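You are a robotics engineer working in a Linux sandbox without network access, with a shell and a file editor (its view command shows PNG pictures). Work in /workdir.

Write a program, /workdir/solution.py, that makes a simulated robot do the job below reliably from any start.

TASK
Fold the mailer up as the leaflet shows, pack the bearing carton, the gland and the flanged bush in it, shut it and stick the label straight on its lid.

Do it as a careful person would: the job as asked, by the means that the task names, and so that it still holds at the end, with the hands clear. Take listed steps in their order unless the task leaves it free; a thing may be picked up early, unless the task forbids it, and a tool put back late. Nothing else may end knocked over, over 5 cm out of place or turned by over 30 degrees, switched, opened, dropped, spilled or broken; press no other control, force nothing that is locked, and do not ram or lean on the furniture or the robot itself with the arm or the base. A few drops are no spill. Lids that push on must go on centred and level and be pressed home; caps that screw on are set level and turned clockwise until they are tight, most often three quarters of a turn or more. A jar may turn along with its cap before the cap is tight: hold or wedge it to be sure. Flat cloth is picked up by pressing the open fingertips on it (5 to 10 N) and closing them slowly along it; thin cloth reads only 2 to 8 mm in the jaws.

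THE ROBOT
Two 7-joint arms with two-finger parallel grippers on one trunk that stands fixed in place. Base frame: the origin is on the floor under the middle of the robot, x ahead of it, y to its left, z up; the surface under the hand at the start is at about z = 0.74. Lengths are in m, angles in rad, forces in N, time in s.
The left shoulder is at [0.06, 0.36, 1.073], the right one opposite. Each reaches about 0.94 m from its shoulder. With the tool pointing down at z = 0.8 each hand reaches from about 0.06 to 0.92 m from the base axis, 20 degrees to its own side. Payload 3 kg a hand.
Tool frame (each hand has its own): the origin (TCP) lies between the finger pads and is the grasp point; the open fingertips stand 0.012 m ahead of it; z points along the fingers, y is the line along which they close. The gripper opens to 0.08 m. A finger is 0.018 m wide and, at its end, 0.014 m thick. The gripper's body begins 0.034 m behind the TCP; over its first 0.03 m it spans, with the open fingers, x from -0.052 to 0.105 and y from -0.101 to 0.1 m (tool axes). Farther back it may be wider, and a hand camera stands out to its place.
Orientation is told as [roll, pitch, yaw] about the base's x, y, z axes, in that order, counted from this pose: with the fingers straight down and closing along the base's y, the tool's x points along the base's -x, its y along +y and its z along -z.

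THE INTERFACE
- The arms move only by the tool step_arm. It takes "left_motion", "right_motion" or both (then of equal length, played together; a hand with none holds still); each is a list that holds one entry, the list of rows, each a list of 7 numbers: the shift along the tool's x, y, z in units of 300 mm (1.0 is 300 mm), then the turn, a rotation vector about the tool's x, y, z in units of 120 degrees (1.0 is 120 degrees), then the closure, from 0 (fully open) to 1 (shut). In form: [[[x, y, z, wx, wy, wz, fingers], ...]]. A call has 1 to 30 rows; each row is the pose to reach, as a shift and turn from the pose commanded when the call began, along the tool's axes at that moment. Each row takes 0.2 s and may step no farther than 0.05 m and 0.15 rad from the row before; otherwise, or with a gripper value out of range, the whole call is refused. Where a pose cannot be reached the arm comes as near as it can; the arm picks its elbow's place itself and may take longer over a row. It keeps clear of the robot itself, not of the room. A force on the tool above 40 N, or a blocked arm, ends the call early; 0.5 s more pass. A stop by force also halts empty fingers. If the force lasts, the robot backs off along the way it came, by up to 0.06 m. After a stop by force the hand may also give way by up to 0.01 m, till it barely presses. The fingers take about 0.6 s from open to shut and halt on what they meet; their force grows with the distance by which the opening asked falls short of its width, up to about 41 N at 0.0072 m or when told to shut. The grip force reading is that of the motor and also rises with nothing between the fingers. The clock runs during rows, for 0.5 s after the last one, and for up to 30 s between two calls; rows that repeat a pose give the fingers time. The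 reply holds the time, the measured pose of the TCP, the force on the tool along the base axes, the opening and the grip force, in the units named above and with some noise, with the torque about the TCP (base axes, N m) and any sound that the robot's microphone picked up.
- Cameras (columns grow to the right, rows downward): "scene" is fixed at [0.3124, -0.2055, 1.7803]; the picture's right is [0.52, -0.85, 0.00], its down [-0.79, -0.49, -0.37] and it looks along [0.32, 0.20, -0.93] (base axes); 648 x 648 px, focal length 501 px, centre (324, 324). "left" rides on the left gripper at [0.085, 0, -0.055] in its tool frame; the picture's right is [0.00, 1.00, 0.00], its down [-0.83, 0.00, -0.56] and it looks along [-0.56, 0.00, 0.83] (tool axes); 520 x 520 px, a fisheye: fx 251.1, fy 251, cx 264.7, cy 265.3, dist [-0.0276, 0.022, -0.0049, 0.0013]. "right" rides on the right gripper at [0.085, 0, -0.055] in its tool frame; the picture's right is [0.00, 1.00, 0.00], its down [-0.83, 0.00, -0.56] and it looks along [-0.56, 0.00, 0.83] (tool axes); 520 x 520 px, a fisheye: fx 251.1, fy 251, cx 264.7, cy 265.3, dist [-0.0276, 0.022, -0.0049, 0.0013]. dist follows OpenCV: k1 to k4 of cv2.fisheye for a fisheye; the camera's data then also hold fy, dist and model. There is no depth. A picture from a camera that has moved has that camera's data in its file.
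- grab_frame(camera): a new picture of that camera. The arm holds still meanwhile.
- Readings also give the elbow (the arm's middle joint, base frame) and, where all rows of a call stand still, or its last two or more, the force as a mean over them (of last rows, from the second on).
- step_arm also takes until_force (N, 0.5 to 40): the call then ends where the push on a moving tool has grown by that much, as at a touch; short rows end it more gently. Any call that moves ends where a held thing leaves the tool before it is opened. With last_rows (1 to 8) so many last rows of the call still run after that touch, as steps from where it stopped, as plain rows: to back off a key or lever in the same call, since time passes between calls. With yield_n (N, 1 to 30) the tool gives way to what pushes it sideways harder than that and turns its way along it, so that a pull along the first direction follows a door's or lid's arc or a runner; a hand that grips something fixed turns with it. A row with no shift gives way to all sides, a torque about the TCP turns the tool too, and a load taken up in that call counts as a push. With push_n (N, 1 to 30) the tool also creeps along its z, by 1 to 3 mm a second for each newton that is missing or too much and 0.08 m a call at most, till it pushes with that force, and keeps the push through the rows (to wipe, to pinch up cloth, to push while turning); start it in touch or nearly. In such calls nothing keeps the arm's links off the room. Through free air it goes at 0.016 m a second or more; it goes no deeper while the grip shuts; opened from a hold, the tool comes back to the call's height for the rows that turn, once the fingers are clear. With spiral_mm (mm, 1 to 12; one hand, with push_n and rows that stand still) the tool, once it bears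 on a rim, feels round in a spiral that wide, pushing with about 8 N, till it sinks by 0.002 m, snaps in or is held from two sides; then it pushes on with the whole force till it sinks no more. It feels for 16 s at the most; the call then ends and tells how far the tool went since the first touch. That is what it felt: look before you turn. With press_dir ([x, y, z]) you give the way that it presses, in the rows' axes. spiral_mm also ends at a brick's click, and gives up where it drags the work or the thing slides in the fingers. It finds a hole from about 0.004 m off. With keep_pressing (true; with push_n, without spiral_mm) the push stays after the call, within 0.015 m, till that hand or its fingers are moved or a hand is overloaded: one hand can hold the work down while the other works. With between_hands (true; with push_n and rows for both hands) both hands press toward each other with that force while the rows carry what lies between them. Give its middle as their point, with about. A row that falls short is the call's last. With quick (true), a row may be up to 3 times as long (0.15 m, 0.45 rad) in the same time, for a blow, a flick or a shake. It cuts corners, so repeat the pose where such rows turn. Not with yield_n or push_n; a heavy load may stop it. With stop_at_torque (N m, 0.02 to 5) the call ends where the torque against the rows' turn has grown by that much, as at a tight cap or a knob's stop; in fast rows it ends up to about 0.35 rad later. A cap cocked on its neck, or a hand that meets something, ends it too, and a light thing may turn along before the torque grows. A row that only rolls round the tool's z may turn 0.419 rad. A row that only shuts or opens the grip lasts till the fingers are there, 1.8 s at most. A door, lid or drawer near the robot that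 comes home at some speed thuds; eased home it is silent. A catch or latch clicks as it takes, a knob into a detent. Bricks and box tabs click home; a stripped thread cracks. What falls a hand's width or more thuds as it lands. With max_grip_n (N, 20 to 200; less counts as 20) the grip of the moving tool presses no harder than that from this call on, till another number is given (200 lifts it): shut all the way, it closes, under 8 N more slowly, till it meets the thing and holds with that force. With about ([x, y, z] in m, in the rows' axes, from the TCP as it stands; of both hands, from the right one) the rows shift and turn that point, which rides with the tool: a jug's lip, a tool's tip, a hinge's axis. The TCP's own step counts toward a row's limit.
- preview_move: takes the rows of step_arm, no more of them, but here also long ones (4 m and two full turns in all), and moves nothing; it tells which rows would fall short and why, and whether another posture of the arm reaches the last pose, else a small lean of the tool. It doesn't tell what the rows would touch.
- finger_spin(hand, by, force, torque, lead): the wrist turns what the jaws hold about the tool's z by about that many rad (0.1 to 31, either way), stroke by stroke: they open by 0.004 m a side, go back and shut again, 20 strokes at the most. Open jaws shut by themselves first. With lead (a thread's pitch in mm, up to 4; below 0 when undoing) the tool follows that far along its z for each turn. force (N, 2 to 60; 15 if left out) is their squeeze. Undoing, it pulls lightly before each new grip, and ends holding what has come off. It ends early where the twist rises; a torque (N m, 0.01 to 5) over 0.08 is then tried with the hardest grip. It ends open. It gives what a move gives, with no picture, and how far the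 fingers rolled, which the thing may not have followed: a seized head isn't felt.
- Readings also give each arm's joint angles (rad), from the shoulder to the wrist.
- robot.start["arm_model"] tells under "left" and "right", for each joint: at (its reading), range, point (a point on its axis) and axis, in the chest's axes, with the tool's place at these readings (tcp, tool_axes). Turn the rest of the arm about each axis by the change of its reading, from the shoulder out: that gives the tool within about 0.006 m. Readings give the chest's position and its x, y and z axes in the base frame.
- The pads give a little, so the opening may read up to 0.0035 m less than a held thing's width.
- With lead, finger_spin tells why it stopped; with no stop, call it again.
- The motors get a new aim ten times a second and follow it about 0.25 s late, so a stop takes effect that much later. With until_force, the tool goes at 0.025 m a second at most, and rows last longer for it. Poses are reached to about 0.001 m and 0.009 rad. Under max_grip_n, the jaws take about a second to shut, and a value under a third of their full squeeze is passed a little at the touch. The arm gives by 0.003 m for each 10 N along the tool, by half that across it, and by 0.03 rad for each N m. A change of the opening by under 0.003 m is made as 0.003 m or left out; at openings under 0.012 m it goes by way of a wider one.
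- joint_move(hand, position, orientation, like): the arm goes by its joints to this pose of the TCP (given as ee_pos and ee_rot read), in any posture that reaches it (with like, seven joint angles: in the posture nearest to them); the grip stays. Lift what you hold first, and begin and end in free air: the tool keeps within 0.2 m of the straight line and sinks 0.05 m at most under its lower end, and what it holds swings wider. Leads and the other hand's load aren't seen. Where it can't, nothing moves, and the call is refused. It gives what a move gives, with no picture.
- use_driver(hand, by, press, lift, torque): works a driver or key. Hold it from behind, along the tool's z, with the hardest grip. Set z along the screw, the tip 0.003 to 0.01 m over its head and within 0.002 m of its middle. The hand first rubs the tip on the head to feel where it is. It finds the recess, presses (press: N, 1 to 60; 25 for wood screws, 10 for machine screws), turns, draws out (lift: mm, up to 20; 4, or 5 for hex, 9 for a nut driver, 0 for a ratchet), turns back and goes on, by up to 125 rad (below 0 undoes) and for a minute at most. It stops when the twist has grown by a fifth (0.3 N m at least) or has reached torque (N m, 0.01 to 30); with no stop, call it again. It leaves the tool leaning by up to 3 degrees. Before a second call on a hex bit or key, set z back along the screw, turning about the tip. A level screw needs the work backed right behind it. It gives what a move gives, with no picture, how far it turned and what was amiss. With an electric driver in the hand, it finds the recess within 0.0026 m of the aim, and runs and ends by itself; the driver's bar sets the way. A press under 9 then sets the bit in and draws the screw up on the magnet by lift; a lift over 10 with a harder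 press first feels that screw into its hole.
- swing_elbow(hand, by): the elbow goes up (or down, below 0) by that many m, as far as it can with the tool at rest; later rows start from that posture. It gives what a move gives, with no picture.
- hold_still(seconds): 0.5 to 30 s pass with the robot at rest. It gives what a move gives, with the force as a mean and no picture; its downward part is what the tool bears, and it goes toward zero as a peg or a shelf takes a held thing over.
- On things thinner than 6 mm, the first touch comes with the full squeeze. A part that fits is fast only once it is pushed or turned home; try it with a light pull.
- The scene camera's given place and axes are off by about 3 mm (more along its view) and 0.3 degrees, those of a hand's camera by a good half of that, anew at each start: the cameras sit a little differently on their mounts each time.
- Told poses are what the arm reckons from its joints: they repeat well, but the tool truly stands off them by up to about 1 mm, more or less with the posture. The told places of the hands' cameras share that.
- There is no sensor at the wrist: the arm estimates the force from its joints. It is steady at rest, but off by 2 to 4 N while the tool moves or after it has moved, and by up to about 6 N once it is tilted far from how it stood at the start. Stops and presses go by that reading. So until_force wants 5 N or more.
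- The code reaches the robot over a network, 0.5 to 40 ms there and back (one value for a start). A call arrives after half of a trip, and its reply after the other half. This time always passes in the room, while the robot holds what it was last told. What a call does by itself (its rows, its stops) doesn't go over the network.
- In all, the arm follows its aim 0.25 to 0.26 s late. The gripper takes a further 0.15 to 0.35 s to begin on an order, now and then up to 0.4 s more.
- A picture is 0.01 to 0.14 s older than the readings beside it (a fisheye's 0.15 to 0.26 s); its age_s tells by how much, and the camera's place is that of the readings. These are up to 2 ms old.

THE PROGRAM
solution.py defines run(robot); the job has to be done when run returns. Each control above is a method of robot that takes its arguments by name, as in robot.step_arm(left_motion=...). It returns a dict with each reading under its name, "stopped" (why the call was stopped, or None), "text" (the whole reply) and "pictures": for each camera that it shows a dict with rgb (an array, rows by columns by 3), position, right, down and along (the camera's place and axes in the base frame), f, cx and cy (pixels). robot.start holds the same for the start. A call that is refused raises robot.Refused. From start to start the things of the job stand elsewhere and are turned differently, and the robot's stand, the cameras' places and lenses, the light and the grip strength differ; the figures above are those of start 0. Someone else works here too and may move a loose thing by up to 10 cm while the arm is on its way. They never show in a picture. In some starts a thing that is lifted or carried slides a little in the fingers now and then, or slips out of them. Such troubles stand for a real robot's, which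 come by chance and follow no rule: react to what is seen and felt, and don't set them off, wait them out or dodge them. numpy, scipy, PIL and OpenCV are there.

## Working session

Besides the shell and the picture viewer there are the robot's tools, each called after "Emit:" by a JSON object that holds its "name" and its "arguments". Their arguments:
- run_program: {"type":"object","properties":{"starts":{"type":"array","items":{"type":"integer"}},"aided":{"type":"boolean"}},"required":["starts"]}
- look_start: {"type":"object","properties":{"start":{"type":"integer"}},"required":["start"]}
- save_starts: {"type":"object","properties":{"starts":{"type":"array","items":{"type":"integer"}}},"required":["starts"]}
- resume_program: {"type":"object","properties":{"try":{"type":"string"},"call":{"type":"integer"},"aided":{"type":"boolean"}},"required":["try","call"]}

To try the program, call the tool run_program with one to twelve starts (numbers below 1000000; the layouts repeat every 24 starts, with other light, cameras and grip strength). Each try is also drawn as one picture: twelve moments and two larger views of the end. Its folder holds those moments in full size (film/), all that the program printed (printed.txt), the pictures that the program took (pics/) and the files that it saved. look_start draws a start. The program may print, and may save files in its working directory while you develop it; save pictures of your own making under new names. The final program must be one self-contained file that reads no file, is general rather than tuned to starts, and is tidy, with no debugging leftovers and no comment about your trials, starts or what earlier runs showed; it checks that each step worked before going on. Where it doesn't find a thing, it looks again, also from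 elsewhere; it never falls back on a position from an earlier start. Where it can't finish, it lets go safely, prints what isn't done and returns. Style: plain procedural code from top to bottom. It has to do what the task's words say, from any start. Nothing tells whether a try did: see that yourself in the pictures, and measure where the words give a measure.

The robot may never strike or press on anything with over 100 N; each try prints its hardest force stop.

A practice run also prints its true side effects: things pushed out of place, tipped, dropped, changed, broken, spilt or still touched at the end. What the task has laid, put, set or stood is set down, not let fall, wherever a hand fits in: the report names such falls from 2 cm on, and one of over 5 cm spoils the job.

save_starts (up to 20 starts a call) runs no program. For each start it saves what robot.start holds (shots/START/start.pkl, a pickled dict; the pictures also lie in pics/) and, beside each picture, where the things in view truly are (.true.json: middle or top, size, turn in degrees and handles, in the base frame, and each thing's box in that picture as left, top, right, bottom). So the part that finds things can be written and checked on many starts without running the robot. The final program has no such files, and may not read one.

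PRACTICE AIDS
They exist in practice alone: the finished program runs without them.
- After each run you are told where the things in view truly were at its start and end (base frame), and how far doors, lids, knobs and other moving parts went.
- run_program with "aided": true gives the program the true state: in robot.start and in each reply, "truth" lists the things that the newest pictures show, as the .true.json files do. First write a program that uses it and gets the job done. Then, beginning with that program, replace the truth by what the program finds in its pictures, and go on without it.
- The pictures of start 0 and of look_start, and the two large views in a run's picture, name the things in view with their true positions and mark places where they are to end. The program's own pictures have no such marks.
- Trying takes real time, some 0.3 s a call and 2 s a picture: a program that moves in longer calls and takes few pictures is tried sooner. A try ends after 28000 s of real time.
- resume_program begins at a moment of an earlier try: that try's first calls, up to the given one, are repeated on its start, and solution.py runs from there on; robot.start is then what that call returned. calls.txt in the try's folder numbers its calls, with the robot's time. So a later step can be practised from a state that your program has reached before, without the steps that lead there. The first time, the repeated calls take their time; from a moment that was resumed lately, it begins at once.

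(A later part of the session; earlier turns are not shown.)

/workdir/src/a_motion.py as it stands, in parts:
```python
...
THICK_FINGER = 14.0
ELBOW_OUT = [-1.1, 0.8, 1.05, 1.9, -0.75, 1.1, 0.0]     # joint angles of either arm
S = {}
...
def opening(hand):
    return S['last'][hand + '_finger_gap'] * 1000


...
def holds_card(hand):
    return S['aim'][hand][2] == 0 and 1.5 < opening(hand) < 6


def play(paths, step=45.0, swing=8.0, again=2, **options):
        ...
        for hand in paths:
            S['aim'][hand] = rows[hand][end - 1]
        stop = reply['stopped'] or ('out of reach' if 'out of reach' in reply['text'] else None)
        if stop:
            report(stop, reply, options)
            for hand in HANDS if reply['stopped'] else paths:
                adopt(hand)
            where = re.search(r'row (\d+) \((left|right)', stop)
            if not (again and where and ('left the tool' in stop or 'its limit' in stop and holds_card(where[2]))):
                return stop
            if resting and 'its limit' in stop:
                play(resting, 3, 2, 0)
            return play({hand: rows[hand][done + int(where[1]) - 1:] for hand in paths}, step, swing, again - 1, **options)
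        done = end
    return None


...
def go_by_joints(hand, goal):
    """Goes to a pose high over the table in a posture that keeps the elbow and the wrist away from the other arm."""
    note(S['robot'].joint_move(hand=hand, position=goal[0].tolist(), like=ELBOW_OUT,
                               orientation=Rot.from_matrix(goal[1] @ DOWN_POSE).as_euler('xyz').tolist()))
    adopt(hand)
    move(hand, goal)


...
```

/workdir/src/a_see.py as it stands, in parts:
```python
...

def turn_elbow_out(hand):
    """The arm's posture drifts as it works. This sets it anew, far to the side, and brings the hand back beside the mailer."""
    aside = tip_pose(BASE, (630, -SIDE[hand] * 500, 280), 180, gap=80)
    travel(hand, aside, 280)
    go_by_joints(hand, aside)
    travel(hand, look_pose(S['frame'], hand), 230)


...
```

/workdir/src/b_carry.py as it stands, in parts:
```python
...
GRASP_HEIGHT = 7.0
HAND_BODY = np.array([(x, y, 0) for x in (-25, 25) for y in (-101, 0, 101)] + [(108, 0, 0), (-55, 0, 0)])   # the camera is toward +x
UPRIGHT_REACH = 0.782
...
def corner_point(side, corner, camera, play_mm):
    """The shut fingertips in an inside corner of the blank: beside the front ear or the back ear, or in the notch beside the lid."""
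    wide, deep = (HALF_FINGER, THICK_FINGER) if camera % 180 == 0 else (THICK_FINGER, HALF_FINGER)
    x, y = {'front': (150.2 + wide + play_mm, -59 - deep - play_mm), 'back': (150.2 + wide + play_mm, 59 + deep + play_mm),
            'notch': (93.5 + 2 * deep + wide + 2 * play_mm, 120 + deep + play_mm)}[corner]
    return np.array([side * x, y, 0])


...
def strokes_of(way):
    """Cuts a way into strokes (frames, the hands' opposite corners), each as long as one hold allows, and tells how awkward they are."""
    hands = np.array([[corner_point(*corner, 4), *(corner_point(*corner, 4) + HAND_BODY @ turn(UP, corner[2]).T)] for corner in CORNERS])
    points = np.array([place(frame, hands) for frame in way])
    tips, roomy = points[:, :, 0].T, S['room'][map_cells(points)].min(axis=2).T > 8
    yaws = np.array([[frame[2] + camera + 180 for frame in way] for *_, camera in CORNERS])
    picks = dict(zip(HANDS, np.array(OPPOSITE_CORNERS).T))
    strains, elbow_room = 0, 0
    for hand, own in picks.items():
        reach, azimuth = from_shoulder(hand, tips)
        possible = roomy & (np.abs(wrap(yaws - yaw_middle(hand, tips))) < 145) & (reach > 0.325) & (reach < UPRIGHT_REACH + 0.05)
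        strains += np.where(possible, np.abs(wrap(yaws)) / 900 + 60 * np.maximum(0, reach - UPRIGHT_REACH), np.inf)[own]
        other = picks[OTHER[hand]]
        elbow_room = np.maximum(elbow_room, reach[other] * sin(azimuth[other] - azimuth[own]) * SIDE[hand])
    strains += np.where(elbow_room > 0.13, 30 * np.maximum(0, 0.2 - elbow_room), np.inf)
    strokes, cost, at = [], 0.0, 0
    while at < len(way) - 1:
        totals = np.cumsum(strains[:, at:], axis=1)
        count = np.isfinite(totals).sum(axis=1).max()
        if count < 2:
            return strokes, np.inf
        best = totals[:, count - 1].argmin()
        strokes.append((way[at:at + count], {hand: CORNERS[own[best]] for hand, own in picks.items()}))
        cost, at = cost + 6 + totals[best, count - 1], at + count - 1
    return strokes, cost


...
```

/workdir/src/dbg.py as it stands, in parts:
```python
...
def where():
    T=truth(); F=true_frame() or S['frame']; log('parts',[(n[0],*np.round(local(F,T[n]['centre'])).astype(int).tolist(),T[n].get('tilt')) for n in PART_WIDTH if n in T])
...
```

```bash
cd /workdir && cat src/d_lid.py src/e_label.py
```

```text
# ---------------------------------------------------------------- packing

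PACKING = {'gland': (-49, -22, 12, 15), 'flanged bush': (49, -22, 12, 15), 'bearing carton': (0, -2, 0, 24)}


def packing_pose(frame, name, above=0.0, gap=0.0):
    x, y, lean, z = PACKING[name]
    return tip_pose(frame, (x, y, z + above), -90, 180 if x > 0 else 0, lean, gap=gap)


def put_in(name):
    """Brings a part round the lid's wing and sets it down in the box. Tells whether it stayed in the fingers till there."""
    travel('right', look_pose(S['frame'], 'right', (60, 0, 0)), 260)
    pick_part(name)
    see_mailer(['right'])
    for height in (60, 270, 270):
        frame = S['frame']
        beside = [(*tip_pose(frame, point, -90)[:2], None) for point in ((-265, 20, 90), (-175, -12, 90))]
        if local(frame, S['aim']['left'][0])[1] > 0 or height > 60:
            move('left', *route('left', beside[0], height), beside[1])
        travel('left', packing_pose(frame, name, 70), 100)
        if not has_moved('right'):
            break
    if holds_part(name):
        play({'left': [packing_pose(frame, name, 12)]}, step=16)
        play({'left': [packing_pose(frame, name)]}, step=3); st('down', frame)
    held = holds_part(name)
    let_go('left', opening('left') + 7)
    move('left', packing_pose(frame, name, 72, None), *beside[::-1])
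    if not held:
        travel('left', tip_pose(frame, (-20, 10, 240), -90, gap=80), 260)
        see_part(name, take_pictures('left'))
        travel('left', beside[0], 260)
    return held


def in_box(name):
    x, y, _ = local(S['frame'], (*S['parts'][name][:2], TABLE))
    return abs(x) < 82 and abs(y) < 50


def pack():
    for name in PACKING:
        check(any(put_in(name) or in_box(name) for _ in range(4)), 'the %s did not get into the box' % name); where()
        del S['parts'][name]


# ---------------------------------------------------------------- the lid

LID_HINGE = np.array([0.0, 59.0, 66.6])
LID_LENGTH, WING_HINGE = 114.6, 87.0


def wing_pose(frame, hand, x, y, gap, z=128):
    """A hand that comes from its own side, with the fingers closing across the upright lid."""
    return tip_pose(frame, (SIDE[hand] * (x + 3.5), y, z), outward(hand), outward(hand), 66, gap=gap)


def fold_wing(frame, hand):
    """The front finger sweeps the wing round, and the fingers then squeeze it flat on the lid."""
    def sweep(angle, z=128):
        return wing_pose(frame, hand, WING_HINGE + 44 * cos(angle) + MID * sin(angle),
                         LID_HINGE[1] - 44 * sin(angle) + MID * cos(angle) + THICK_FINGER + 20, 40, z)
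    travel(hand, wing_pose(frame, hand, 175, 110, 40), 190)
    move(hand, sweep(-20), step=25); st('behind', frame)
    move(hand, *[sweep(angle) for angle in (0, 15, 30, 45, 60, 75, 90)], step=12); st('90', frame)
    move(hand, wing_pose(frame, hand, 62, 49, 40), step=8); st('in', frame)
    move(hand, *[wing_pose(frame, hand, 62, 58 - gap * 9 / 40, gap) for gap in (32, 24, 16, 8, 0, 0)], max_grip_n=200); st('squeezed', frame)
    check(4 < opening(hand) < 9, 'the %s wing is not folded' % hand)


def leave_wing(frame, hand):
    move(hand, *[wing_pose(frame, hand, 62, 58 - gap * 9 / 40, gap) for gap in (12, 12, 24, 40, 40)]); st('opened', frame)
    move(hand, wing_pose(frame, hand, 130, 49, 40), step=14); st('rest', frame)


def lid_point(lid, tuck, radius):
    """A point (Y, z) on the outside of the lid or its tuck, that far from the crease between them (below 0: on the lid)."""
    angle = lid + (tuck if radius > 0 else 0)
    return LID_HINGE[1:] + LID_LENGTH * np.array([-sin(lid), cos(lid)]) + [MID * cos(angle) - radius * sin(angle), MID * sin(angle) + radius * cos(angle)]


def tuck_pose(frame, hand, point, lean, gap, back):
    return tip_pose(frame, (0, *point), outward(hand), -90, lean, back, gap)


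def straddling(frame, hand, lid):
    """The fingertips on both faces of the lid's front corner."""
    front, rear = lid_point(lid, 110, 42), lid_point(lid, 110, -46)
    return tuck_pose(frame, hand, (front + rear) / 2, np.degrees(np.arctan2(*(rear - front)[::-1])), np.linalg.norm(rear - front), 0)


def fold_tuck(frame, hand):
    """The front finger sweeps the tuck over, and the rear one then closes on the lid behind it."""
    def sweep(angle, gap=76):
        back = np.interp(angle, (35, 70), (THICK_FINGER, 0)) + gap / 2
        return tuck_pose(frame, hand, lid_point(0, angle, np.interp(angle, (35, 70), (48, 42))), np.interp(angle, (-25, 35), (-8, -32)), gap, -back)
    travel(hand, sweep(-25), 275); st('behind', frame)
    move(hand, *[sweep(angle) for angle in (0, 15, 35, 55, 70)], step=10); st('70', frame)
    move(hand, *[sweep(angle) for angle in (85, 100, 110)], step=8); st('110', frame)
    move(hand, sweep(110, 66), *[straddling(frame, hand, 0)] * 3, step=6); st('straddled', frame)


def shut_lid(frame, hand):
    """The fingers swing the lid down with its tuck bent in, till the tuck is behind the front wall, and one presses it home."""
    def pressing(lid, lean, gap=80):
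        return tuck_pose(frame, hand, lid_point(lid, 0, -46), lean, gap, gap / 2)
    for lids in ((8, 16, 24, 32), (38, 44, 50), (55, 60, 64)):
        move(hand, *[straddling(frame, hand, lid) for lid in lids], step=9, swing=4); st('lid %d' % lids[-1], frame)
    move(hand, pressing(65, 20, 60), pressing(67, 10, 76), step=4, swing=4); st('open', frame)
    move(hand, *[pressing(lid, 0) for lid in (74, 80, 86, 90)], step=5, swing=4); st('lid 90', frame)
    move(hand, raised(pressing(90, 0), -3), step=1); st('pressed', frame)
    move(hand, raised(pressing(90, 0), 80), step=10); st('off', frame)


def shut():
    """Folds the wings and the tuck, each while the other hand holds the box, and shuts the lid."""
    for hand in HANDS:
        turn_elbow_out(hand)
    for _ in range(3):
        travel('left', pinch_pose(S['frame'], 'left', 90, 90, 30), 100)
        if not has_moved('right'):
            break
        travel('left', look_pose(S['frame'], 'left'), 270)
    take_front_wall('left', 50, 88.5)
    if apart(S['frame'], S['work']) > 25:
        travel('right', look_pose(S['work'], 'right', (60, 0, 40)), 270)
        move('left', *[pinch_pose(frame, 'left', 88.5, 50.5) for frame in way_to_work(S['frame'])], step=12, swing=3)
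        S['frame'] = S['work']
        see_mailer(['right'])
    frame = S['frame']
    fold_wing(frame, 'right')
    leave_front_wall('left')
    fold_wing(frame, 'left')
    leave_wing(frame, 'left')
    fold_tuck(frame, 'left')
    leave_wing(frame, 'right')
    shut_lid(frame, 'left')
    travel_both({hand: look_pose(frame, hand) for hand in HANDS}, 200)
    see_mailer(HANDS, *[{'lid': lid, 'tuck': 90, 'left wing': 95, 'right wing': 95} for lid in (90, 70, 50)]); where()
    check(angle_of('lid') > 84, 'the lid did not stay shut')


# ---------------------------------------------------------------- the label

LABEL_LENGTH, LABEL_FLAP = 80.0, 26.7
LID_TOP, LID_MIDDLE = 68.3, 1.7
LABEL_DEPTH = 20.0              # mm of the label in the fingers
LIFTED, TIPPED = 68.0, 114.0    # slopes of the label's near third when it is pinched, and when a fingertip presses the rest down


def label_roll(label):
    """The sideways lean that keeps the right hand from leaning toward its own shoulder."""
    return np.copysign(20.0, wrap(label[2] + 92 - from_shoulder('right', label)[1]))


def label_pose(frame, roll, edge, slope, gap=0.0, depth=LABEL_DEPTH):
    """The label's near edge (Y, z) lies on the front finger's pad, which has that slope, `depth` mm from its tip."""
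    lean = turn(UP, frame[2]) @ turn((1, 0, 0), 90 - slope) @ turn((0, 1, 0), roll)
    return place(frame, (0, *edge)) + lean @ (0, gap / 2, TIP - depth) / 1000, lean @ turn(UP, 180) @ DOWN_POSE, gap


def label_edge(far_edge, top, *slopes):
    """Where the label's near edge is when its thirds slope up by these angles from its far edge."""
    return np.array([far_edge - LABEL_FLAP * cos(np.array(slopes)).sum(), top + LABEL_FLAP * sin(np.array(slopes)).sum()])


def take_label(label, hand):
    """The front finger lifts the label's overhanging third. The fingers close round it, slide down it, pinch it and peel the rest off."""
    roll = label_roll(label)

    def lifting(slope, gap=76, depth=15, clear=0):
        return label_pose(label, roll, label_edge(LABEL_LENGTH / 2 - clear, FEEDER_TOP, slope, 0, 0), LIFTED, gap, depth)

    def peeling(*slopes, gap=0, clear=0):
        return (*label_pose(label, roll, label_edge(LABEL_LENGTH / 2 - clear, FEEDER_TOP, *slopes), slopes[0])[:2], gap)
    travel(hand, raised(lifting(0, clear=14), 30), 170)
    move(hand, lifting(0, depth=24, clear=10), lifting(0, depth=24, clear=3), step=8)
    move(hand, lifting(0), lifting(20), step=4)
    move(hand, lifting(40), lifting(55), lifting(LIFTED), step=5); lb('lifted', label)
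    move(hand, *[lifting(LIFTED, gap) for gap in range(72, 15, -4)]); lb('near', label)
    move(hand, raised(peeling(82, 0, 0, gap=16), 3), peeling(82, 0, 0, gap=16), step=2, swing=4); lb('nearer', label)
    grip(hand, 0, 3, max_grip_n=20); lb('pinched', label)
    move(hand, *[peeling(82, *slopes, clear=8) for slopes in ((30, 0), (55, 25), (82, 82))], step=8)
    move(hand, raised(S['aim'][hand], 30))


def lay_label(roll):
    """Lays the label down from its far edge. The rear fingertip presses it on while the front finger leaves its glue."""
    def laying(*slopes, gap=0):
        return label_pose(S['frame'], roll, label_edge(LID_MIDDLE + LABEL_LENGTH / 2, LID_TOP, *slopes), slopes[0], gap)

    def pressing(gap):
        position, rotation, _ = laying(TIPPED, 0, 0)
        return 2 * position - laying(TIPPED, 0, 0, gap=gap)[0] - 0.0055 * UP, rotation, gap
    for _ in range(3):
        travel('right', raised(laying(72, 72, 72), 30), 185)
        if not has_moved('right'):
            break
    move('right', raised(laying(72, 72, 72), 10), step=10)
    move('right', *[laying(*slopes) for slopes in ((72, 72, 72), (72, 60, 45), (72, 45, 20), (76, 28, 0), (TIPPED, 10, 0))], step=6, swing=5); lb('a_down')
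    move('right', pressing(0), pressing(0), step=1.5); lb('b_press')
    move('right', *[pressing(gap) for gap in range(4, 45, 4)]); lb('c_open')
    move('right', raised(pressing(44), 50), step=12); lb('d_off')


def press_label(frame):
    travel('right', tip_pose(frame, (0, 0, LID_TOP + 25), -90), 110)
    for gap, y in product((0, 26), (0, 27, -27)):
        down = [tip_pose(frame, (0, LID_MIDDLE + y, LID_TOP + z), -90, gap=gap) for z in (4, 1, -1, -3, -5, -7, -7, 4)]
        move('right', *down, step=12)


def draw_label_back(label, home):
    """Two fingertips draw a label that has slid on its feeder back to where it overhung."""
    def on(frame, z):
        return tip_pose(frame, (0, 20, FEEDER_TOP + z), -90, gap=24)
    travel('right', on(label, 25), 170)
    move('right', on(label, 3), step=10)
    move('right', on(label, -1.5), on(home, -1.5), step=2, swing=2)
    move('right', on(home, 25), step=8)


def fetch_label():
    """Peels the label off its feeder with the right hand. Returns where it lay."""
    for _ in range(4):
        home = S['label']
        travel('right', tip_pose((max(0.4, home[0] + 0.03), home[1], 0), (0, 0, FEEDER_TOP + 110), 180, gap=80), 200)
        home = see_label(take_pictures('right'), home, 0.03)
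        attempt(take_label, home, 'right')
        pictures = take_pictures('right'); keep(pictures, 'taken')
        score, label = find_label(pictures, home, 0.06, feeder=False); log('left on feeder %.2f' % score, np.round(local(home, (*label[:2], TABLE)), 1)); lab('taken', home)
        if score < 0.6 and S['aim']['right'][2] == 0:
            return home
        if score > 0.6 and apart(label, home) > 5:
            draw_label_back(label, home)
    raise Trouble('the label did not come off its feeder')


def stick_label():
    travel('left', rest_pose('left'), 250)
    lay_label(label_roll(fetch_label())); lab('laid', S['frame'])
    for _ in range(3):
        press_label(S['frame'])
        travel('right', tip_pose(S['frame'], (0, 50, 190), -90, gap=80), 200)
        if not has_moved('right'):
            break
    middle = (*place(S['frame'], (0, LID_MIDDLE, 0))[:2], S['frame'][2])
    pictures = take_pictures('right'); keep(pictures, 'onlid')
    score, label = fit_label(pictures, middle, LID_TOP, (14, 10, 7, 5, 3, 2)); log('on lid %.2f' % score, np.round(local(middle, (*label[:2], TABLE)), 1), round(label[2] - middle[2], 1)); lab('pressed', S['frame'])
    check(score > 0.8 and abs(label[2] - middle[2]) < 8, 'the label does not lie straight on the lid')


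# ---------------------------------------------------------------- the job

def stand_clear():
    """Sets down a part that is still held, lets go, and takes the hands away."""
    for hand in HANDS:
        position, rotation = measured(hand)
        if S['aim'][hand][2] == 0 and opening(hand) > 20:
            adopt(hand)
            play({hand: [(np.array([*position[:2], TABLE + (GRASP_HEIGHT + TIP) / 1000]), rotation, 0)]}, step=5, until_force=8)
        if position[2] < TABLE + 0.19:
            back_off(hand)
    play({hand: route(hand, rest_pose(hand), 270) for hand in HANDS})


def run(robot):
    begin(robot)
    steps = [('finding the things', survey), ('raising the front wall', bring_to_work), ('folding the mailer up', erect),
             ('packing the parts', pack), ('shutting the lid', shut), ('sticking the label on', stick_label)]; steps = resumed(steps)
    try:
        while steps:
            steps[0][1]()
            del steps[0]; stage(steps)
        print('The mailer is folded, packed, shut and labelled.')
    except (Trouble, robot.Refused) as trouble:
        print('Stopped, as %s. Not done: %s.' % (trouble, ', '.join(name for name, _ in steps))); failed(trouble)
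    stand_clear()
```

```bash
cd /workdir && cat src/dbg.py; cat dev/b.sh dev/brief.sh dev/log.sh; cat dev/v8.py; ls dev
```

```text
import pickle
SHOW=('none',)
from PIL import Image
def log(*a):
    with open('log.txt', 'a') as f: f.write(' '.join(str(x) for x in a) + '\n')
def report(stop, reply, options):
    if 'until_force' not in options or 'limit' in stop or 'reach' in stop:
        log('STOP', stop[:90], [l[40:200] for l in reply['text'].split('\n') if 'out of reach' in l], [reply[h+'_joint angles'] for h in HANDS])
def snap(cam, name=None):
    if cam != 'scene': note(S['robot'].hold_still(seconds=0.5))
    pic = note(S['robot'].grab_frame(camera=cam))['pictures'][cam]
    if name:
        pickle.dump((pic, S['last']), open(name + '.pkl', 'wb')); Image.fromarray(pic['rgb']).save(name + '.png')
    return pic
def truth(): return {t['name']: t for t in S['last'].get('truth', [])}
def tangles(): return {n[7:]: t['now'] for n, t in truth().items() if 'now' in t}
PAN = {'front wall': (None, (0, -59), (-1, 0), (0, -91.3)), 'back wall': (None, (0, 59), (1, 0), (0, 91.6)),
       'lid': ('back wall', (0, 124.1), (1, 0), (0, 181.4)), 'tuck flap': ('lid', (0, 238.7), (1, 0), (0, 267.7))}
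for s_, n_ in ((1, 'right'), (-1, 'left')):
    PAN[n_ + ' outer wall'] = (None, (s_ * 98.3, 0), (0, -s_), (s_ * 131, 0))
    PAN[n_ + ' wall top'] = (n_ + ' outer wall', (s_ * 163.3, 0), (0, -s_), (s_ * 166.8, 0))
    PAN[n_ + ' inner wall'] = (n_ + ' wall top', (s_ * 170, 0), (0, -s_), (s_ * 202.2, 0))
    PAN[n_ + ' front ear'] = ('front wall', (s_ * 94.9, -92.2), (0, -s_), (s_ * 121.3, -90.1))
    PAN[n_ + ' back ear'] = ('back wall', (s_ * 94.9, 92.3), (0, -s_), (s_ * 121.3, 90.2))
    PAN[n_ + ' lid wing'] = ('lid', (s_ * 86.9, 179.9), (0, -s_), (s_ * 111, 182.1))
def fkp(name, A, pt):
    pt = np.array(pt, float)
    while name:
        par, pv, ax, _ = PAN[name]; pv = np.array([*pv, 1.5])
        pt = pv + turn([*ax, 0.0], A[name]) @ (pt - pv); name = par
    return pt
def true_frame():
    Tt = truth(); A = tangles(); a = []; b = []
    if 'mailer' in Tt: a.append([0, 0, 1.5]); b.append(Tt['mailer']['centre'])
    for n in A:
        for key, pt, nm in (('pivot', PAN[n][1], PAN[n][0]), ('centre', PAN[n][3], n)):
            try: a.append(fkp(nm, A, [*pt, 1.5])); b.append(Tt['mailer ' + n][key])
            except KeyError: pass
    if not a: return None
    a = np.array(a)[:, :2] / 1000; b = np.array(b)[:, :2]; am = a.mean(0); bm = b.mean(0); a -= am; b = b - bm
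    y = np.degrees(np.arctan2((a[:, 0] * b[:, 1] - a[:, 1] * b[:, 0]).sum(), (a * b).sum())) if np.abs(a).max() > 0.04 else Tt['mailer']['yaw']
    return (*(bm - turn(UP, y)[:2, :2] @ am), y)
def short(n): return {'lid': 'lid', 'tuck flap': 'tuck'}.get(n) or ''.join(w[0] for w in n.split())
def st(tag, F, hands=HANDS):
    out = [tag, 't%.1f' % S['last']['time']]
    for h in hands:
        out.append('%s(%.1f %.1f %.1f) F(%.0f %.0f %.0f) g%.1f' % (h[0].upper(), *local(F, measured(h)[0]), *(force(h) @ turn(UP, F[2])), opening(h)))
    G = true_frame()
    if G: out.append('M(%.1f %.1f %.1f)' % (*local(F, [*G[:2], 0])[:2], wrap(G[2] - F[2])))
    m = truth().get('mailer')
    if m and m['tilt']: out.append('tilt%d' % m['tilt'])
    out.append(' '.join('%s=%.0f' % (short(n), a) for n, a in sorted(tangles().items()) if abs(a) >= 1.5 and (short(n) in SHOW or not SHOW)))
    out += [l[:50] for l in S['last']['text'].split('\n') if 'click' in l or 'thud' in l or 'crack' in l]
    log(*out); remember()
KEEP=('aim','mount','angles','folds','parts','frame','edge','label','work','todo')
def remember():
    with open('aims.pkl', 'ab') as f: pickle.dump((S['last']['time'], np.r_[measured('left')[0], measured('right')[0]], {k:S[k] for k in KEEP if k in S}), f)
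def recall(slack=0.35):
    import glob,os
    now = np.r_[measured('left')[0], measured('right')[0]]
    for path in sorted(glob.glob('/workdir/runs/*/aims.pkl'))[::-1]:
        f = open(path, 'rb'); best=None
        while True:
            try: t, p, aim = pickle.load(f)
            except EOFError: break
            if abs(t - S['last']['time']) < 0.35 and np.abs(p - now).max() < 0.001: best=aim
        if best:
            S.update(best); S.setdefault("folds",dict(S["angles"])); S['room']=np.load(os.path.dirname(path)+'/room.npy').astype(np.float32); np.save('room.npy',S['room'].astype(np.float16)); return
    log('NO AIM FOUND')
def stage(steps):
    S['todo']=len(steps); np.save('room.npy',S['room'].astype(np.float16)); st('== STAGE done, %d left'%len(steps),S['frame'],[])
    if len(steps)<=STOP_AT: del steps[:]
STOP_AT=0; FIRST=None
def resumed(steps):
    if S['last']['time'] < 1: return steps
    recall(); steps=steps[len(steps)-S['todo']:]
    if FIRST: steps[0]=('first',FIRST)
    return steps
def failed(e):
    log('TROUBLE', e); st('trouble',S.get('frame',BASE)); snap('scene', 'trouble')
COUNT=[0]
def keep(pictures,tag,extra=None):
    remember(); COUNT[0]+=1; raw=[{k:v for k,v in p.items() if k in ('rgb','position','right','down','along','f','fy','cx','cy','dist','hand','age_s')} for p in pictures]
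    pickle.dump((raw,S['last'],{k:S[k] for k in KEEP if k in S},extra),open('v%02d_%s.pkl'%(COUNT[0],tag),'wb')); return 'v%02d'%COUNT[0]
def mine(n): return n.replace(' flap','').replace('lid wing','wing')
def true_angles():
    A={mine(n):a for n,a in tangles().items()}; return A
def vet(pictures,frame,fitted,options,misfits):
    guess=options[int(np.argmin(misfits))]; n=keep(pictures,'mailer',options); G=true_frame(); m='fit '+'/'.join('%.0f'%(1000*v) for v in misfits)
    if not G: log(n,'t%.1f'%S['last']['time'],m,np.round(frame,4),' '.join('%s=%.0f'%(short(k),a) for k,a in fitted.items() if abs(a-guess[k])>3)); return
    A=true_angles(); e=[*local(G,[*frame[:2],0])[:2],wrap(frame[2]-G[2])]
    log(n,''.join(p['hand'][0] for p in pictures),'t%.1f'%S['last']['time'],m,'err(%.1f %.1f %.1f)'%tuple(e),'moved %.1f'%apart(G,S.get('frame',G)),' '.join('%s=%.0f/%s'%(short(k),a,'%.0f'%A[k] if k in A else '?') for k,a in fitted.items() if (k in A and abs(A[k]-a)>4) or abs(a-guess[k])>4), 'VISION OFF' if max(abs(e[0]),abs(e[1]),3*abs(e[2]))>3 else '')
def vet_part(pictures,name,score,frame):
    n=keep(pictures,'part',name); t=truth().get(name); k=PART_CORNERS[name]
    log(n,name,'%.2f'%score,np.round(frame,3),t and 'err(%.1f %.1f %.0f) tilt %d'%(*(np.array(frame[:2])-t['centre'][:2])*1000,wrap(frame[2]-t['yaw']-90,360/k) if k else 0,t['tilt']))
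def vet_label(pictures,score,frame):
    n=keep(pictures,'label'); t=truth().get('label')
    log(n,'label %.2f'%score,np.round(frame,3),t and 'err(%.1f %.1f %.1f)'%(*local((*t['centre'][:2],t['yaw']),[*frame[:2],0])[:2],wrap(frame[2]-t['yaw'])))
def where():
    T=truth(); F=true_frame() or S['frame']; log('parts',[(n[0],*np.round(local(F,T[n]['centre'])).astype(int).tolist(),T[n].get('tilt')) for n in PART_WIDTH if n in T])
def lab(tag,F):
    snap('right','label_'+tag); t=truth().get('label'); G=true_frame() or F
    log('label',tag,'t%.1f'%S['last']['time'],'g%.1f'%opening('right'),t and (np.round(local(G,t['centre']),1).tolist(),round(float(wrap(t['yaw']-G[2])),1),t['tilt'],t['foot_top_z']),tangles().get('lid')); remember()
def hz():
    t=truth().get('mailer front wall')
    return t and round((t['handles'][0][2] if 'handles' in t else t['centre'][2])*1000-741.5,1)
def see():
    snap('scene'); snap('left'); snap('right'); return true_frame()
def tab(n='left'):
    A=tangles(); 
    try:
        b,t,i=A[n+' outer wall'],A[n+' wall top'],A[n+' inner wall']; a=b+t+i
        return ' [%.1f %.1f %.1f tabX %.1f z %.1f]'%(b,t,i,98.3+65*cos(b)+6.7*cos(b+t)+66*cos(a),1.5+65*sin(b)+6.7*sin(b+t)+66*sin(a))
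    except KeyError: return ''
def tilt_of(F,h):
    R=turn(UP,F[2]).T@measured(h)[1]
    return -np.degrees(np.arctan2(R[1,2],-R[2,2]))
def walls(F):
    A=tangles(); T=truth(); bw=A.get('back wall')
    if bw is None:
        for n in ('left','right'):
            e=T.get('mailer %s back ear'%n)
            if e: a=np.array(e['axis'])*np.sign(e['axis'][2])@turn(UP,F[2]); bw=np.degrees(np.arctan2(a[2],a[1]))
    return ' fw %.1f bw %.1f'%(A.get('front wall',0),bw or 0)
def lb(tag,F=None): pass
def force(hand): return np.array(S['last'][hand + '_wrist_force'])
#!/bin/bash
cd /workdir; dev/mk.sh src/a_motion.py src/a_see.py src/b_carry.py src/c_fold.py src/d_lid.py src/e_label.py src/dbg.py "$@"
#!/bin/bash
cd /workdir; dev/log.sh ${1:-1} ${2:-190} | grep -E "^(Sat|Sun|Mon|runs|STOP|TROUBLE|ATTEMPT|trouble|edge|palm|label pr|label laid|POSTURE|parts|tipped.*tilt[0-5])|VISION OFF|moved [0-9][0-9]|thud|crack" | sed -E 's/ F\([-0-9 ]*\) g/ g/g; s/\(the readings.*//; s/; the commanded.*//; s/^(palm.*#[0-9]+) .*/\1/; s/the force on the tool passed its //' | awk '/^parts/{p=$0;next} /^runs/{if(p)print p;p=""} {print} END{if(p)print p}'
#!/bin/bash
cd /workdir; date; for d in $(ls -d runs/* | tail -${1:-1}); do echo $d; python3 - $d ${2:-210} <<'PY'
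import sys,re,os
d=sys.argv[1]; w=int(sys.argv[2])
calls=[(float(l.split()[1]),int(l.split()[0])) for l in open(d+'/calls.txt') if l[:1].isdigit() and 'grab' not in l]
if os.path.exists(d+'/log.txt'):
  for l in open(d+'/log.txt'):
    m=re.search(r' t(\d+\.?\d*) ',l)
    if m and calls:
        t=float(m[1]); c=min(calls,key=lambda c:(abs(c[0]-t),-c[1]))[1]; l=l.replace(m[0],' #%d '%c)
    print(l.rstrip()[:w])
PY
done
exec(open('/workdir/dev/vl.py').read())
G['log']=lambda *a: txt.append(' '.join(map(str,a)))
import kin
def gapof(f,h,z):
    B=[]
    for k in HANDS:
        p,R,_=corner_pose(f,k,h[k],4,z); m,q=kin.best(k,p,R)
        if q is None: return -999
        B.append(kin.ARM[k].balls(q)[9:])
    return 1000*(np.linalg.norm(B[0][:,None,:3]-B[1][None,:,:3],axis=2)-B[0][:,None,3]-B[1][None,:,3]).min()
M=pickle.load(open('dev/maps.pkl','rb')); ims=[]
import v10
for r in ('098_start46','098_start36','098_start34','098_start30','100_start33','100_start28'):
    v10.real(r); M[r[-2:]+'r']={k:v10.S[k] for k in ('edge','room','frame','parts','label')}
for s,m in M.items():
    S.update(m); S['room']=S['room'].astype(np.float32); S['parts']=dict(m['parts']); F=S['frame']; t0=time.time()
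    W=work_frame(); S['work']=W; goal=edge_frame(); txt=[]; low=99; n=0; p0=free_room(place(F,OUTLINE)); far=0
    im=np.zeros((*MAP.shape[:2],3),np.uint8); im[S['room']>0]=(150,120,80); im[MAP[...,0]<S['edge']]=90
    try: strokes=plan_slide(F,goal)
    except Trouble: print(s,'STUCK'); strokes=[]; continue
    way=[f for fr,_ in strokes for f in fr]; full=way+way_to_work(way[-1])
    for nme in PART_HEIGHT:
        cv2.circle(im,tuple(int(v) for v in map_cells(np.array(S['parts'][nme]))[::-1]),10,(255,0,0),4)
        try: sp=parking_spot(full,nme)
        except Trouble: txt.append('NOSPOT'); continue
        if sp is not None: S['parts'][nme]=(*sp,0); n+=1
    txt.append('over %.0f'%(1000*max(S['edge']-place(f,OUTLINE)[:,0].min() for f in way[8:-3] or way)))
    0 and txt.append('gap %.0f'%min(gapof(f,h,z) for fr,h in strokes for f in (fr[0],fr[-1]) for z in (0,130)))
    low=min(free_room(place(f,OUTLINE)) for f in full[6:])
    for fr,h in strokes:
        for f in fr: im[map_cells(place(f,OUTLINE))]=(60,60,255); far=max([far]+[from_shoulder(k,corner_pose(f,k,h[k])[0])[0] for k in HANDS])
    for nme in PART_HEIGHT: cv2.circle(im,tuple(int(v) for v in map_cells(np.array(S['parts'][nme]))[::-1]),10,(0,255,0),4)
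    print(s,'edge %.2f turn %4.0f work %.3f %.2f room0 %.0f low %.0f workroom %.0f parks %d far %.3f %.1fs'%(S['edge'],way[-1][2]-F[2],W[0],W[1],p0,low,free_room(place(W,OUTLINE)),n,far,time.time()-t0),*txt)
    ims.append(cv2.putText(cv2.resize(im[::-1,::-1][:,40:-80],None,fx=.38,fy=.38,interpolation=cv2.INTER_AREA),str(s),(2,16),0,.6,(255,255,0),2))
sheet(ims,6)
a.png
b.sh
brief.sh
cam.py
e1.py
e10.py
e11.py
e12.py
e13.py
e14.py
e15.py
e2.py
e3.py
e4.py
e5.py
e6.py
e7.py
e8.py
e9.py
ed.py
final.py
h1.py
k1.py
k2.py
k3.py
k4.py
k5.py
k6.py
k7.py
k8.py
kin.py
layouts.pkl
lib0.py
log.sh
m.png
m2.png
maps.pkl
mk.sh
mkmaps.py
mon.py
montage.py
old_b_fold.py
strip.py
tp.py
v0.py
v1.py
v10.py
v11.py
v12.py
v13.py
v2.py
v3.py
v4.py
v5.py
v6.py
v7.py
v8.py
v9.py
vl.py
vp.py
vt.py
w1.py
w2.py
```

```bash
cd /workdir && cat dev/vl.py dev/ed.py; cat dev/v10.py | head -30; ls runs | tail -40 | tr '\n' ' '; ls runs/126_start67
```

```text
import sys,pickle,glob,json,time,numpy as np,cv2
from PIL import Image
def load(*files):
    g={}; exec(''.join(open('/workdir/src/%s.py'%f).read() for f in files),g); return g
G=load('a_motion','a_see','b_carry','c_fold','d_lid','e_label','dbg'); globals().update({k:v for k,v in G.items() if k[0]!='_' and k not in('run',)})
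def reset(): S['mount']={h:np.zeros(6) for h in HANDS}
def getpic(path,hand=None):
    pic,last=pickle.load(open(path,'rb')); S['last']=last
    return sorted_picture(hand or ('left' if 'left' in path else 'right'),pic)
def overlay(p,faces=(),classes=False,k=1):
    im=p['rgb'].copy()
    if classes:
        for n,c in (('blue',(0,0,255)),('wood',(0,160,0)),('white',(255,0,255)),('dark',(255,255,0))): im[p[n]]=(im[p[n]]*.5+np.array(c)*.5)
    im=cv2.resize(im,None,fx=k,fy=k,interpolation=cv2.INTER_CUBIC)
    for f in faces: cv2.polylines(im,[np.round(((f+.5)*k-.5)*8).astype(np.int32)],True,(255,0,0),1,cv2.LINE_AA,3)
    return im
def sheet(ims,cols,out='/workdir/dev/m.png'):
    ims=list(ims)+[np.zeros_like(ims[0])]*(-len(ims)%cols)
    Image.fromarray(np.vstack([np.hstack(ims[i:i+cols]) for i in range(0,len(ims),cols)])).save(out)
def err(F,T): return np.round([*local(T,[*F[:2],0])[:2],wrap(F[2]-T[2])],2)
def shot(s,c):
    st_=pickle.load(open('/workdir/shots/%d/start.pkl'%s,'rb')); T={}
    for k in ('scene','left','right'):
        for t in json.load(open('/workdir/shots/%d/pics/000_%s.true.json'%(s,k)))['things']: T[t['name']]=t
    S['last']={'truth':list(T.values())}
    return sorted_picture(c,st_['pictures'][c]),T
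def crop(p,c,half,res,img=None):
    g=np.arange(-half,half,res)/1000; X,Y=np.meshgrid(g,-g); P=np.stack([X+c[0],Y+c[1],0*X+c[2]],-1)
    return sample(p['rgb'] if img is None else img,project(p,P))
def getv(path):
    raw,last,keep,extra=pickle.load(open(glob.glob('/workdir/runs/'+path+'*.pkl')[0],'rb')); S.update(keep); S['last']=last
    return [sorted_picture(p['hand'],p) for p in raw],extra
def sub(path, old, new, count=1):
    path='/workdir/src/%s.py'%path
    s=open(path).read(); assert s.count(old)>=1,(path,old[:60]); assert count==0 or s.count(old)==1,('many',path,old[:60]); open(path,'w').write(s.replace(old,new))
def between(path, a, b, new):
    path='/workdir/src/%s.py'%path
    s=open(path).read(); i=s.index(a); j=s.index(b,i) if b else len(s); open(path,'w').write(s[:i]+new+s[j:])
exec(open('/workdir/dev/vl.py').read())
def real(run):
    f=open('runs/%s/aims.pkl'%run,'rb'); k=None
    while True:
        try: t,p,a=pickle.load(f)
        except EOFError: break
        if 'edge' in a and k is None and a.get('todo'): k=a
    S.update(k); S['room']=np.load('runs/%s/room.npy'%run).astype(np.float32)
if __name__=='__main__':
  ims=[]
  for run,yaws in (('098_start46',range(150,226,4)),('098_start36',range(130,226,4))):
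    real(run); print(run)
    for y in np.arange(0.22,-0.16,-0.02):
        row=''
        for yaw in yaws:
            F=on_table(about_middle(np.array([0.3,y]),yaw)); 
            hands=np.array([[corner_point(*corner, 4), *(corner_point(*corner, 4) + HAND_BODY @ turn(UP, corner[2]).T)] for corner in CORNERS])
            st_,c=strokes_of([F,F]); r=free_room(place(F,OUTLINE))
            row+=' %s%s'%('..' if not st_ else ('L' if st_[0][1]['left'][0]<0 else 'R')+str(min(9,int(c-6))),' ' if r>10 else '*' if r>0 else '#')
        print('%5.2f'%y,row)
    print('     ',*['%3d'%a for a in yaws])
    im=np.zeros((*MAP.shape[:2],3),np.uint8); im[S['room']>0]=(150,120,80); im[MAP[...,0]<S['edge']]=90; im[map_cells(place(S['frame'],OUTLINE))]=(60,60,255); ims.append(im[::-1,::-1])
  sheet(ims,2)
104_start51 105_start51 106_start51 107_start52 107_start53 107_start54 107_start55 107_start56 107_start57 107_start58 107_start59 108_start52 109_start52 110_start59 111_start59 112_start52 113_start52 114_start60 114_start61 114_start62 114_start63 114_start64 114_start65 115_start60 116_start60 117_start60 118_start60 119_start60 120_start60 121_start60 122_start60 123_start60 124_start60 125_start60 126_start66 126_start67 126_start68 126_start69 126_start70 126_start71 aims.pkl
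calls.txt
film
film.png
log.txt
pics
printed.txt
room.npy
solution.py
trouble.pkl
trouble.png
v01_mailer.pkl
v02_label.pkl
v03_part.pkl
v04_part.pkl
v05_part.pkl
v06_part.pkl
v07_part.pkl
v08_part.pkl
v09_part.pkl
v10_part.pkl
v11_part.pkl
v12_mailer.pkl
```

```bash
cd /workdir && python3 - <<'E'
import sys; sys.path.insert(0,'dev'); from ed import *
sub('b_carry',"HAND_BODY = np.array([(x, y, 0) for x in (-25, 25) for y in (-101, 0, 101)] + [(108, 0, 0), (-55, 0, 0)])   # the camera is toward +x",
"HAND_BODY = np.array([*product((-25, 25), (-101, -50, 0, 50, 101), [0]), *product((-55, 70, 110), (-22, 22), [0])])   # the camera is toward +x")
sub('b_carry',"*(corner_point(*corner, 4) + HAND_BODY @","*(corner_point(*corner, 8) + HAND_BODY @")
sub('b_carry',".min(axis=2).T > 8",".min(axis=2).T > 11")
sub('a_motion',"ELBOW_OUT = [-1.1, 0.8, 1.05, 1.9, -0.75, 1.1, 0.0]     # joint angles of either arm",
"POSTURE = {'left': [-1.1, 0.8, 1.05, 1.9, -0.75, 1.1, 0.0], 'right': [-0.25, 0.2, 0.0, 2.0, 0.0, 1.0, -0.25]}     # joint angles: elbow out, elbow up")
sub('a_motion',"like=ELBOW_OUT","like=POSTURE[hand]")
sub('a_see',"def turn_elbow_out(hand):","def reset_posture(hand):")
sub('c_fold',"turn_elbow_out","reset_posture",0)
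sub('d_lid',"turn_elbow_out","reset_posture",0)
sub('a_motion',"'its limit' in stop and holds_card(where[2]))","'its limit' in stop and 1.5 < opening(where[2]) < 9)")
E
sed -i "s/for r in ('098_start46'.*/for r in ('126_start66','126_start67','126_start69','126_start71','098_start46','098_start36','098_start34','098_start30','100_start33','100_start28'):/" dev/v8.py; python3 dev/v8.py 2>&1 | cut -c1-150
```

```text
0 edge 0.35 turn   25 work 0.480 0.09 room0 36 low 92 workroom 104 parks 2 far 0.560 0.6s plan 6.2 [18] over 0
1 edge 0.30 turn  -82 work 0.480 0.09 room0 2 low 52 workroom 52 parks 3 far 0.674 1.0s plan 9.1 [31] over 0
2 edge 0.35 turn   16 work 0.480 0.09 room0 2 low 50 workroom 50 parks 3 far 0.560 0.6s plan 6.1 [10] over 18
3 edge 0.30 turn  -12 work 0.470 0.09 room0 62 low 18 workroom 18 parks 3 far 0.492 0.7s plan 6.1 [15] over 0
4 edge 0.25 turn    1 work 0.465 0.09 room0 7 low 20 workroom 20 parks 3 far 0.541 0.7s plan 6.0 [17] over 0
5 edge 0.40 turn -188 work 0.520 0.10 room0 3 low 45 workroom 70 parks 2 far 0.783 2.1s plan 40.0 [35, 14, 19] over 32
6 edge 0.40 turn  -67 work 0.515 0.12 room0 40 low 28 workroom 81 parks 2 far 0.796 0.7s plan 18.5 [23] over 16
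7 edge 0.30 turn   65 work 0.480 0.09 room0 80 low 27 workroom 27 parks 3 far 0.719 0.9s plan 13.7 [28] over 32
8 edge 0.25 turn   -6 work 0.470 0.09 room0 104 low 18 workroom 18 parks 3 far 0.548 0.7s plan 6.0 [13] over 0
9 edge 0.20 turn  -14 work 0.465 0.22 room0 27 low 16 workroom 16 parks 3 far 0.509 0.7s plan 6.1 [16] over 0
10 edge 0.40 turn  201 work 0.515 0.16 room0 41 low 23 workroom 95 parks 2 far 0.785 1.9s plan 26.2 [35, 27] over 0
11 edge 0.40 turn   68 work 0.515 0.09 room0 68 low 54 workroom 105 parks 1 far 0.715 0.6s plan 8.3 [23] over 0
12 edge 0.40 turn -208 work 0.515 0.09 room0 10 low 29 workroom 34 parks 3 far 0.791 2.4s plan 32.3 [40, 25, 12] over 32
13 edge 0.30 turn  167 work 0.480 0.09 room0 18 low 39 workroom 67 parks 3 far 0.771 2.2s plan 19.7 [31, 21] over 0
14 edge 0.25 turn   28 work 0.450 0.09 room0 100 low 16 workroom 16 parks 3 far 0.625 0.8s plan 6.3 [22] over 0
15 edge 0.40 turn   30 work 0.515 0.09 room0 2 low 40 workroom 82 parks 3 far 0.671 0.7s plan 6.4 [25] over 0
16 edge 0.35 turn   76 work 0.480 0.09 room0 39 low 48 workroom 82 parks 3 far 0.707 0.8s plan 8.5 [25] over 0
17 edge 0.30 turn -155 work 0.480 0.11 room0 92 low 54 workroom 56 parks 3 far 0.722 2.2s plan 18.3 [27, 19] over 0
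18 edge 0.40 turn   30 work 0.515 0.09 room0 10 low 40 workroom 48 parks 2 far 0.741 0.6s plan 6.3 [22] over -0
19 edge 0.30 turn   30 work 0.480 0.09 room0 65 low 32 workroom 32 parks 3 far 0.532 0.8s plan 12.3 [18, 5] over 0
20 edge 0.30 turn   -7 work 0.480 0.11 room0 68 low 25 workroom 25 parks 3 far 0.456 0.5s plan 6.0 [8] over 18
21 edge 0.35 turn  135 work 0.480 0.09 room0 108 low 32 workroom 82 parks 3 far 0.765 1.3s plan 18.4 [25, 30] over 0
22 edge 0.45 turn  119 work 0.565 0.09 room0 73 low 76 workroom 129 parks 2 far 0.822 0.9s plan 29.2 [7, 29] over 32
23 edge 0.25 turn  -22 work 0.480 0.10 room0 46 low 21 workroom 21 parks 3 far 0.572 0.8s plan 6.2 [22] over 0
66r edge 0.40 turn   30 work 0.515 0.09 room0 2 low 32 workroom 46 parks 2 far 0.604 0.6s plan 6.4 [20] over 0
67r edge 0.30 turn   29 work 0.480 0.09 room0 2 low 29 workroom 32 parks 3 far 0.531 0.6s plan 12.4 [18, 5] over 0
69r edge 0.35 turn  135 work 0.480 0.09 room0 2 low -2 workroom 21 parks 3 far 0.796 1.3s plan 180.0 [21, 22, 20] over 0
71r edge 0.25 turn  -22 work 0.475 0.09 room0 50 low 19 workroom 19 parks 3 far 0.573 0.6s plan 6.2 [22] over 0
46r edge 0.45 turn  119 work 0.570 0.09 room0 73 low 19 workroom 32 parks 1 far 0.822 0.7s plan 34.1 [8, 21, 11] over 32
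36r edge 0.40 turn  152 work 0.520 0.09 room0 2 low 22 workroom 24 parks 2 far 0.803 2.0s plan 50.3 [12, 17, 26] over 32
34r edge 0.40 turn  201 work 0.520 0.16 room0 40 low 20 workroom 91 parks 1 far 0.787 1.6s plan 26.4 [35, 27] over 0
30r edge 0.40 turn  -67 work 0.520 0.12 room0 38 low 26 workroom 78 parks 2 far 0.797 0.7s plan 18.8 [23] over 16
33r edge 0.20 turn  -14 work 0.455 0.22 room0 27 low 20 workroom 20 parks 3 far 0.510 0.7s plan 6.1 [16] over -0
28r edge 0.25 turn    1 work 0.465 0.09 room0 7 low 20 workroom 20 parks 3 far 0.542 0.7s plan 6.0 [17] over 0
```

```bash
cd /workdir && grep -E "^(plan|edge|hold)" runs/126_start69/log.txt | cut -c1-160
```

```text
edge 0.352 work [  0.48   0.09 -90.  ] from [ 5.12000e-01 -7.90000e-02  1.35146e+02]
plan 181.9 [20, 17, 20]
hold {'left': (1, 'front', 0), 'right': (-1, 'back', 0)} 20
hold {'left': (-1, 'front', 0), 'right': (1, 'back', 0)} 17
hold {'left': (-1, 'back', 270), 'right': (1, 'front', 270)} 20
```

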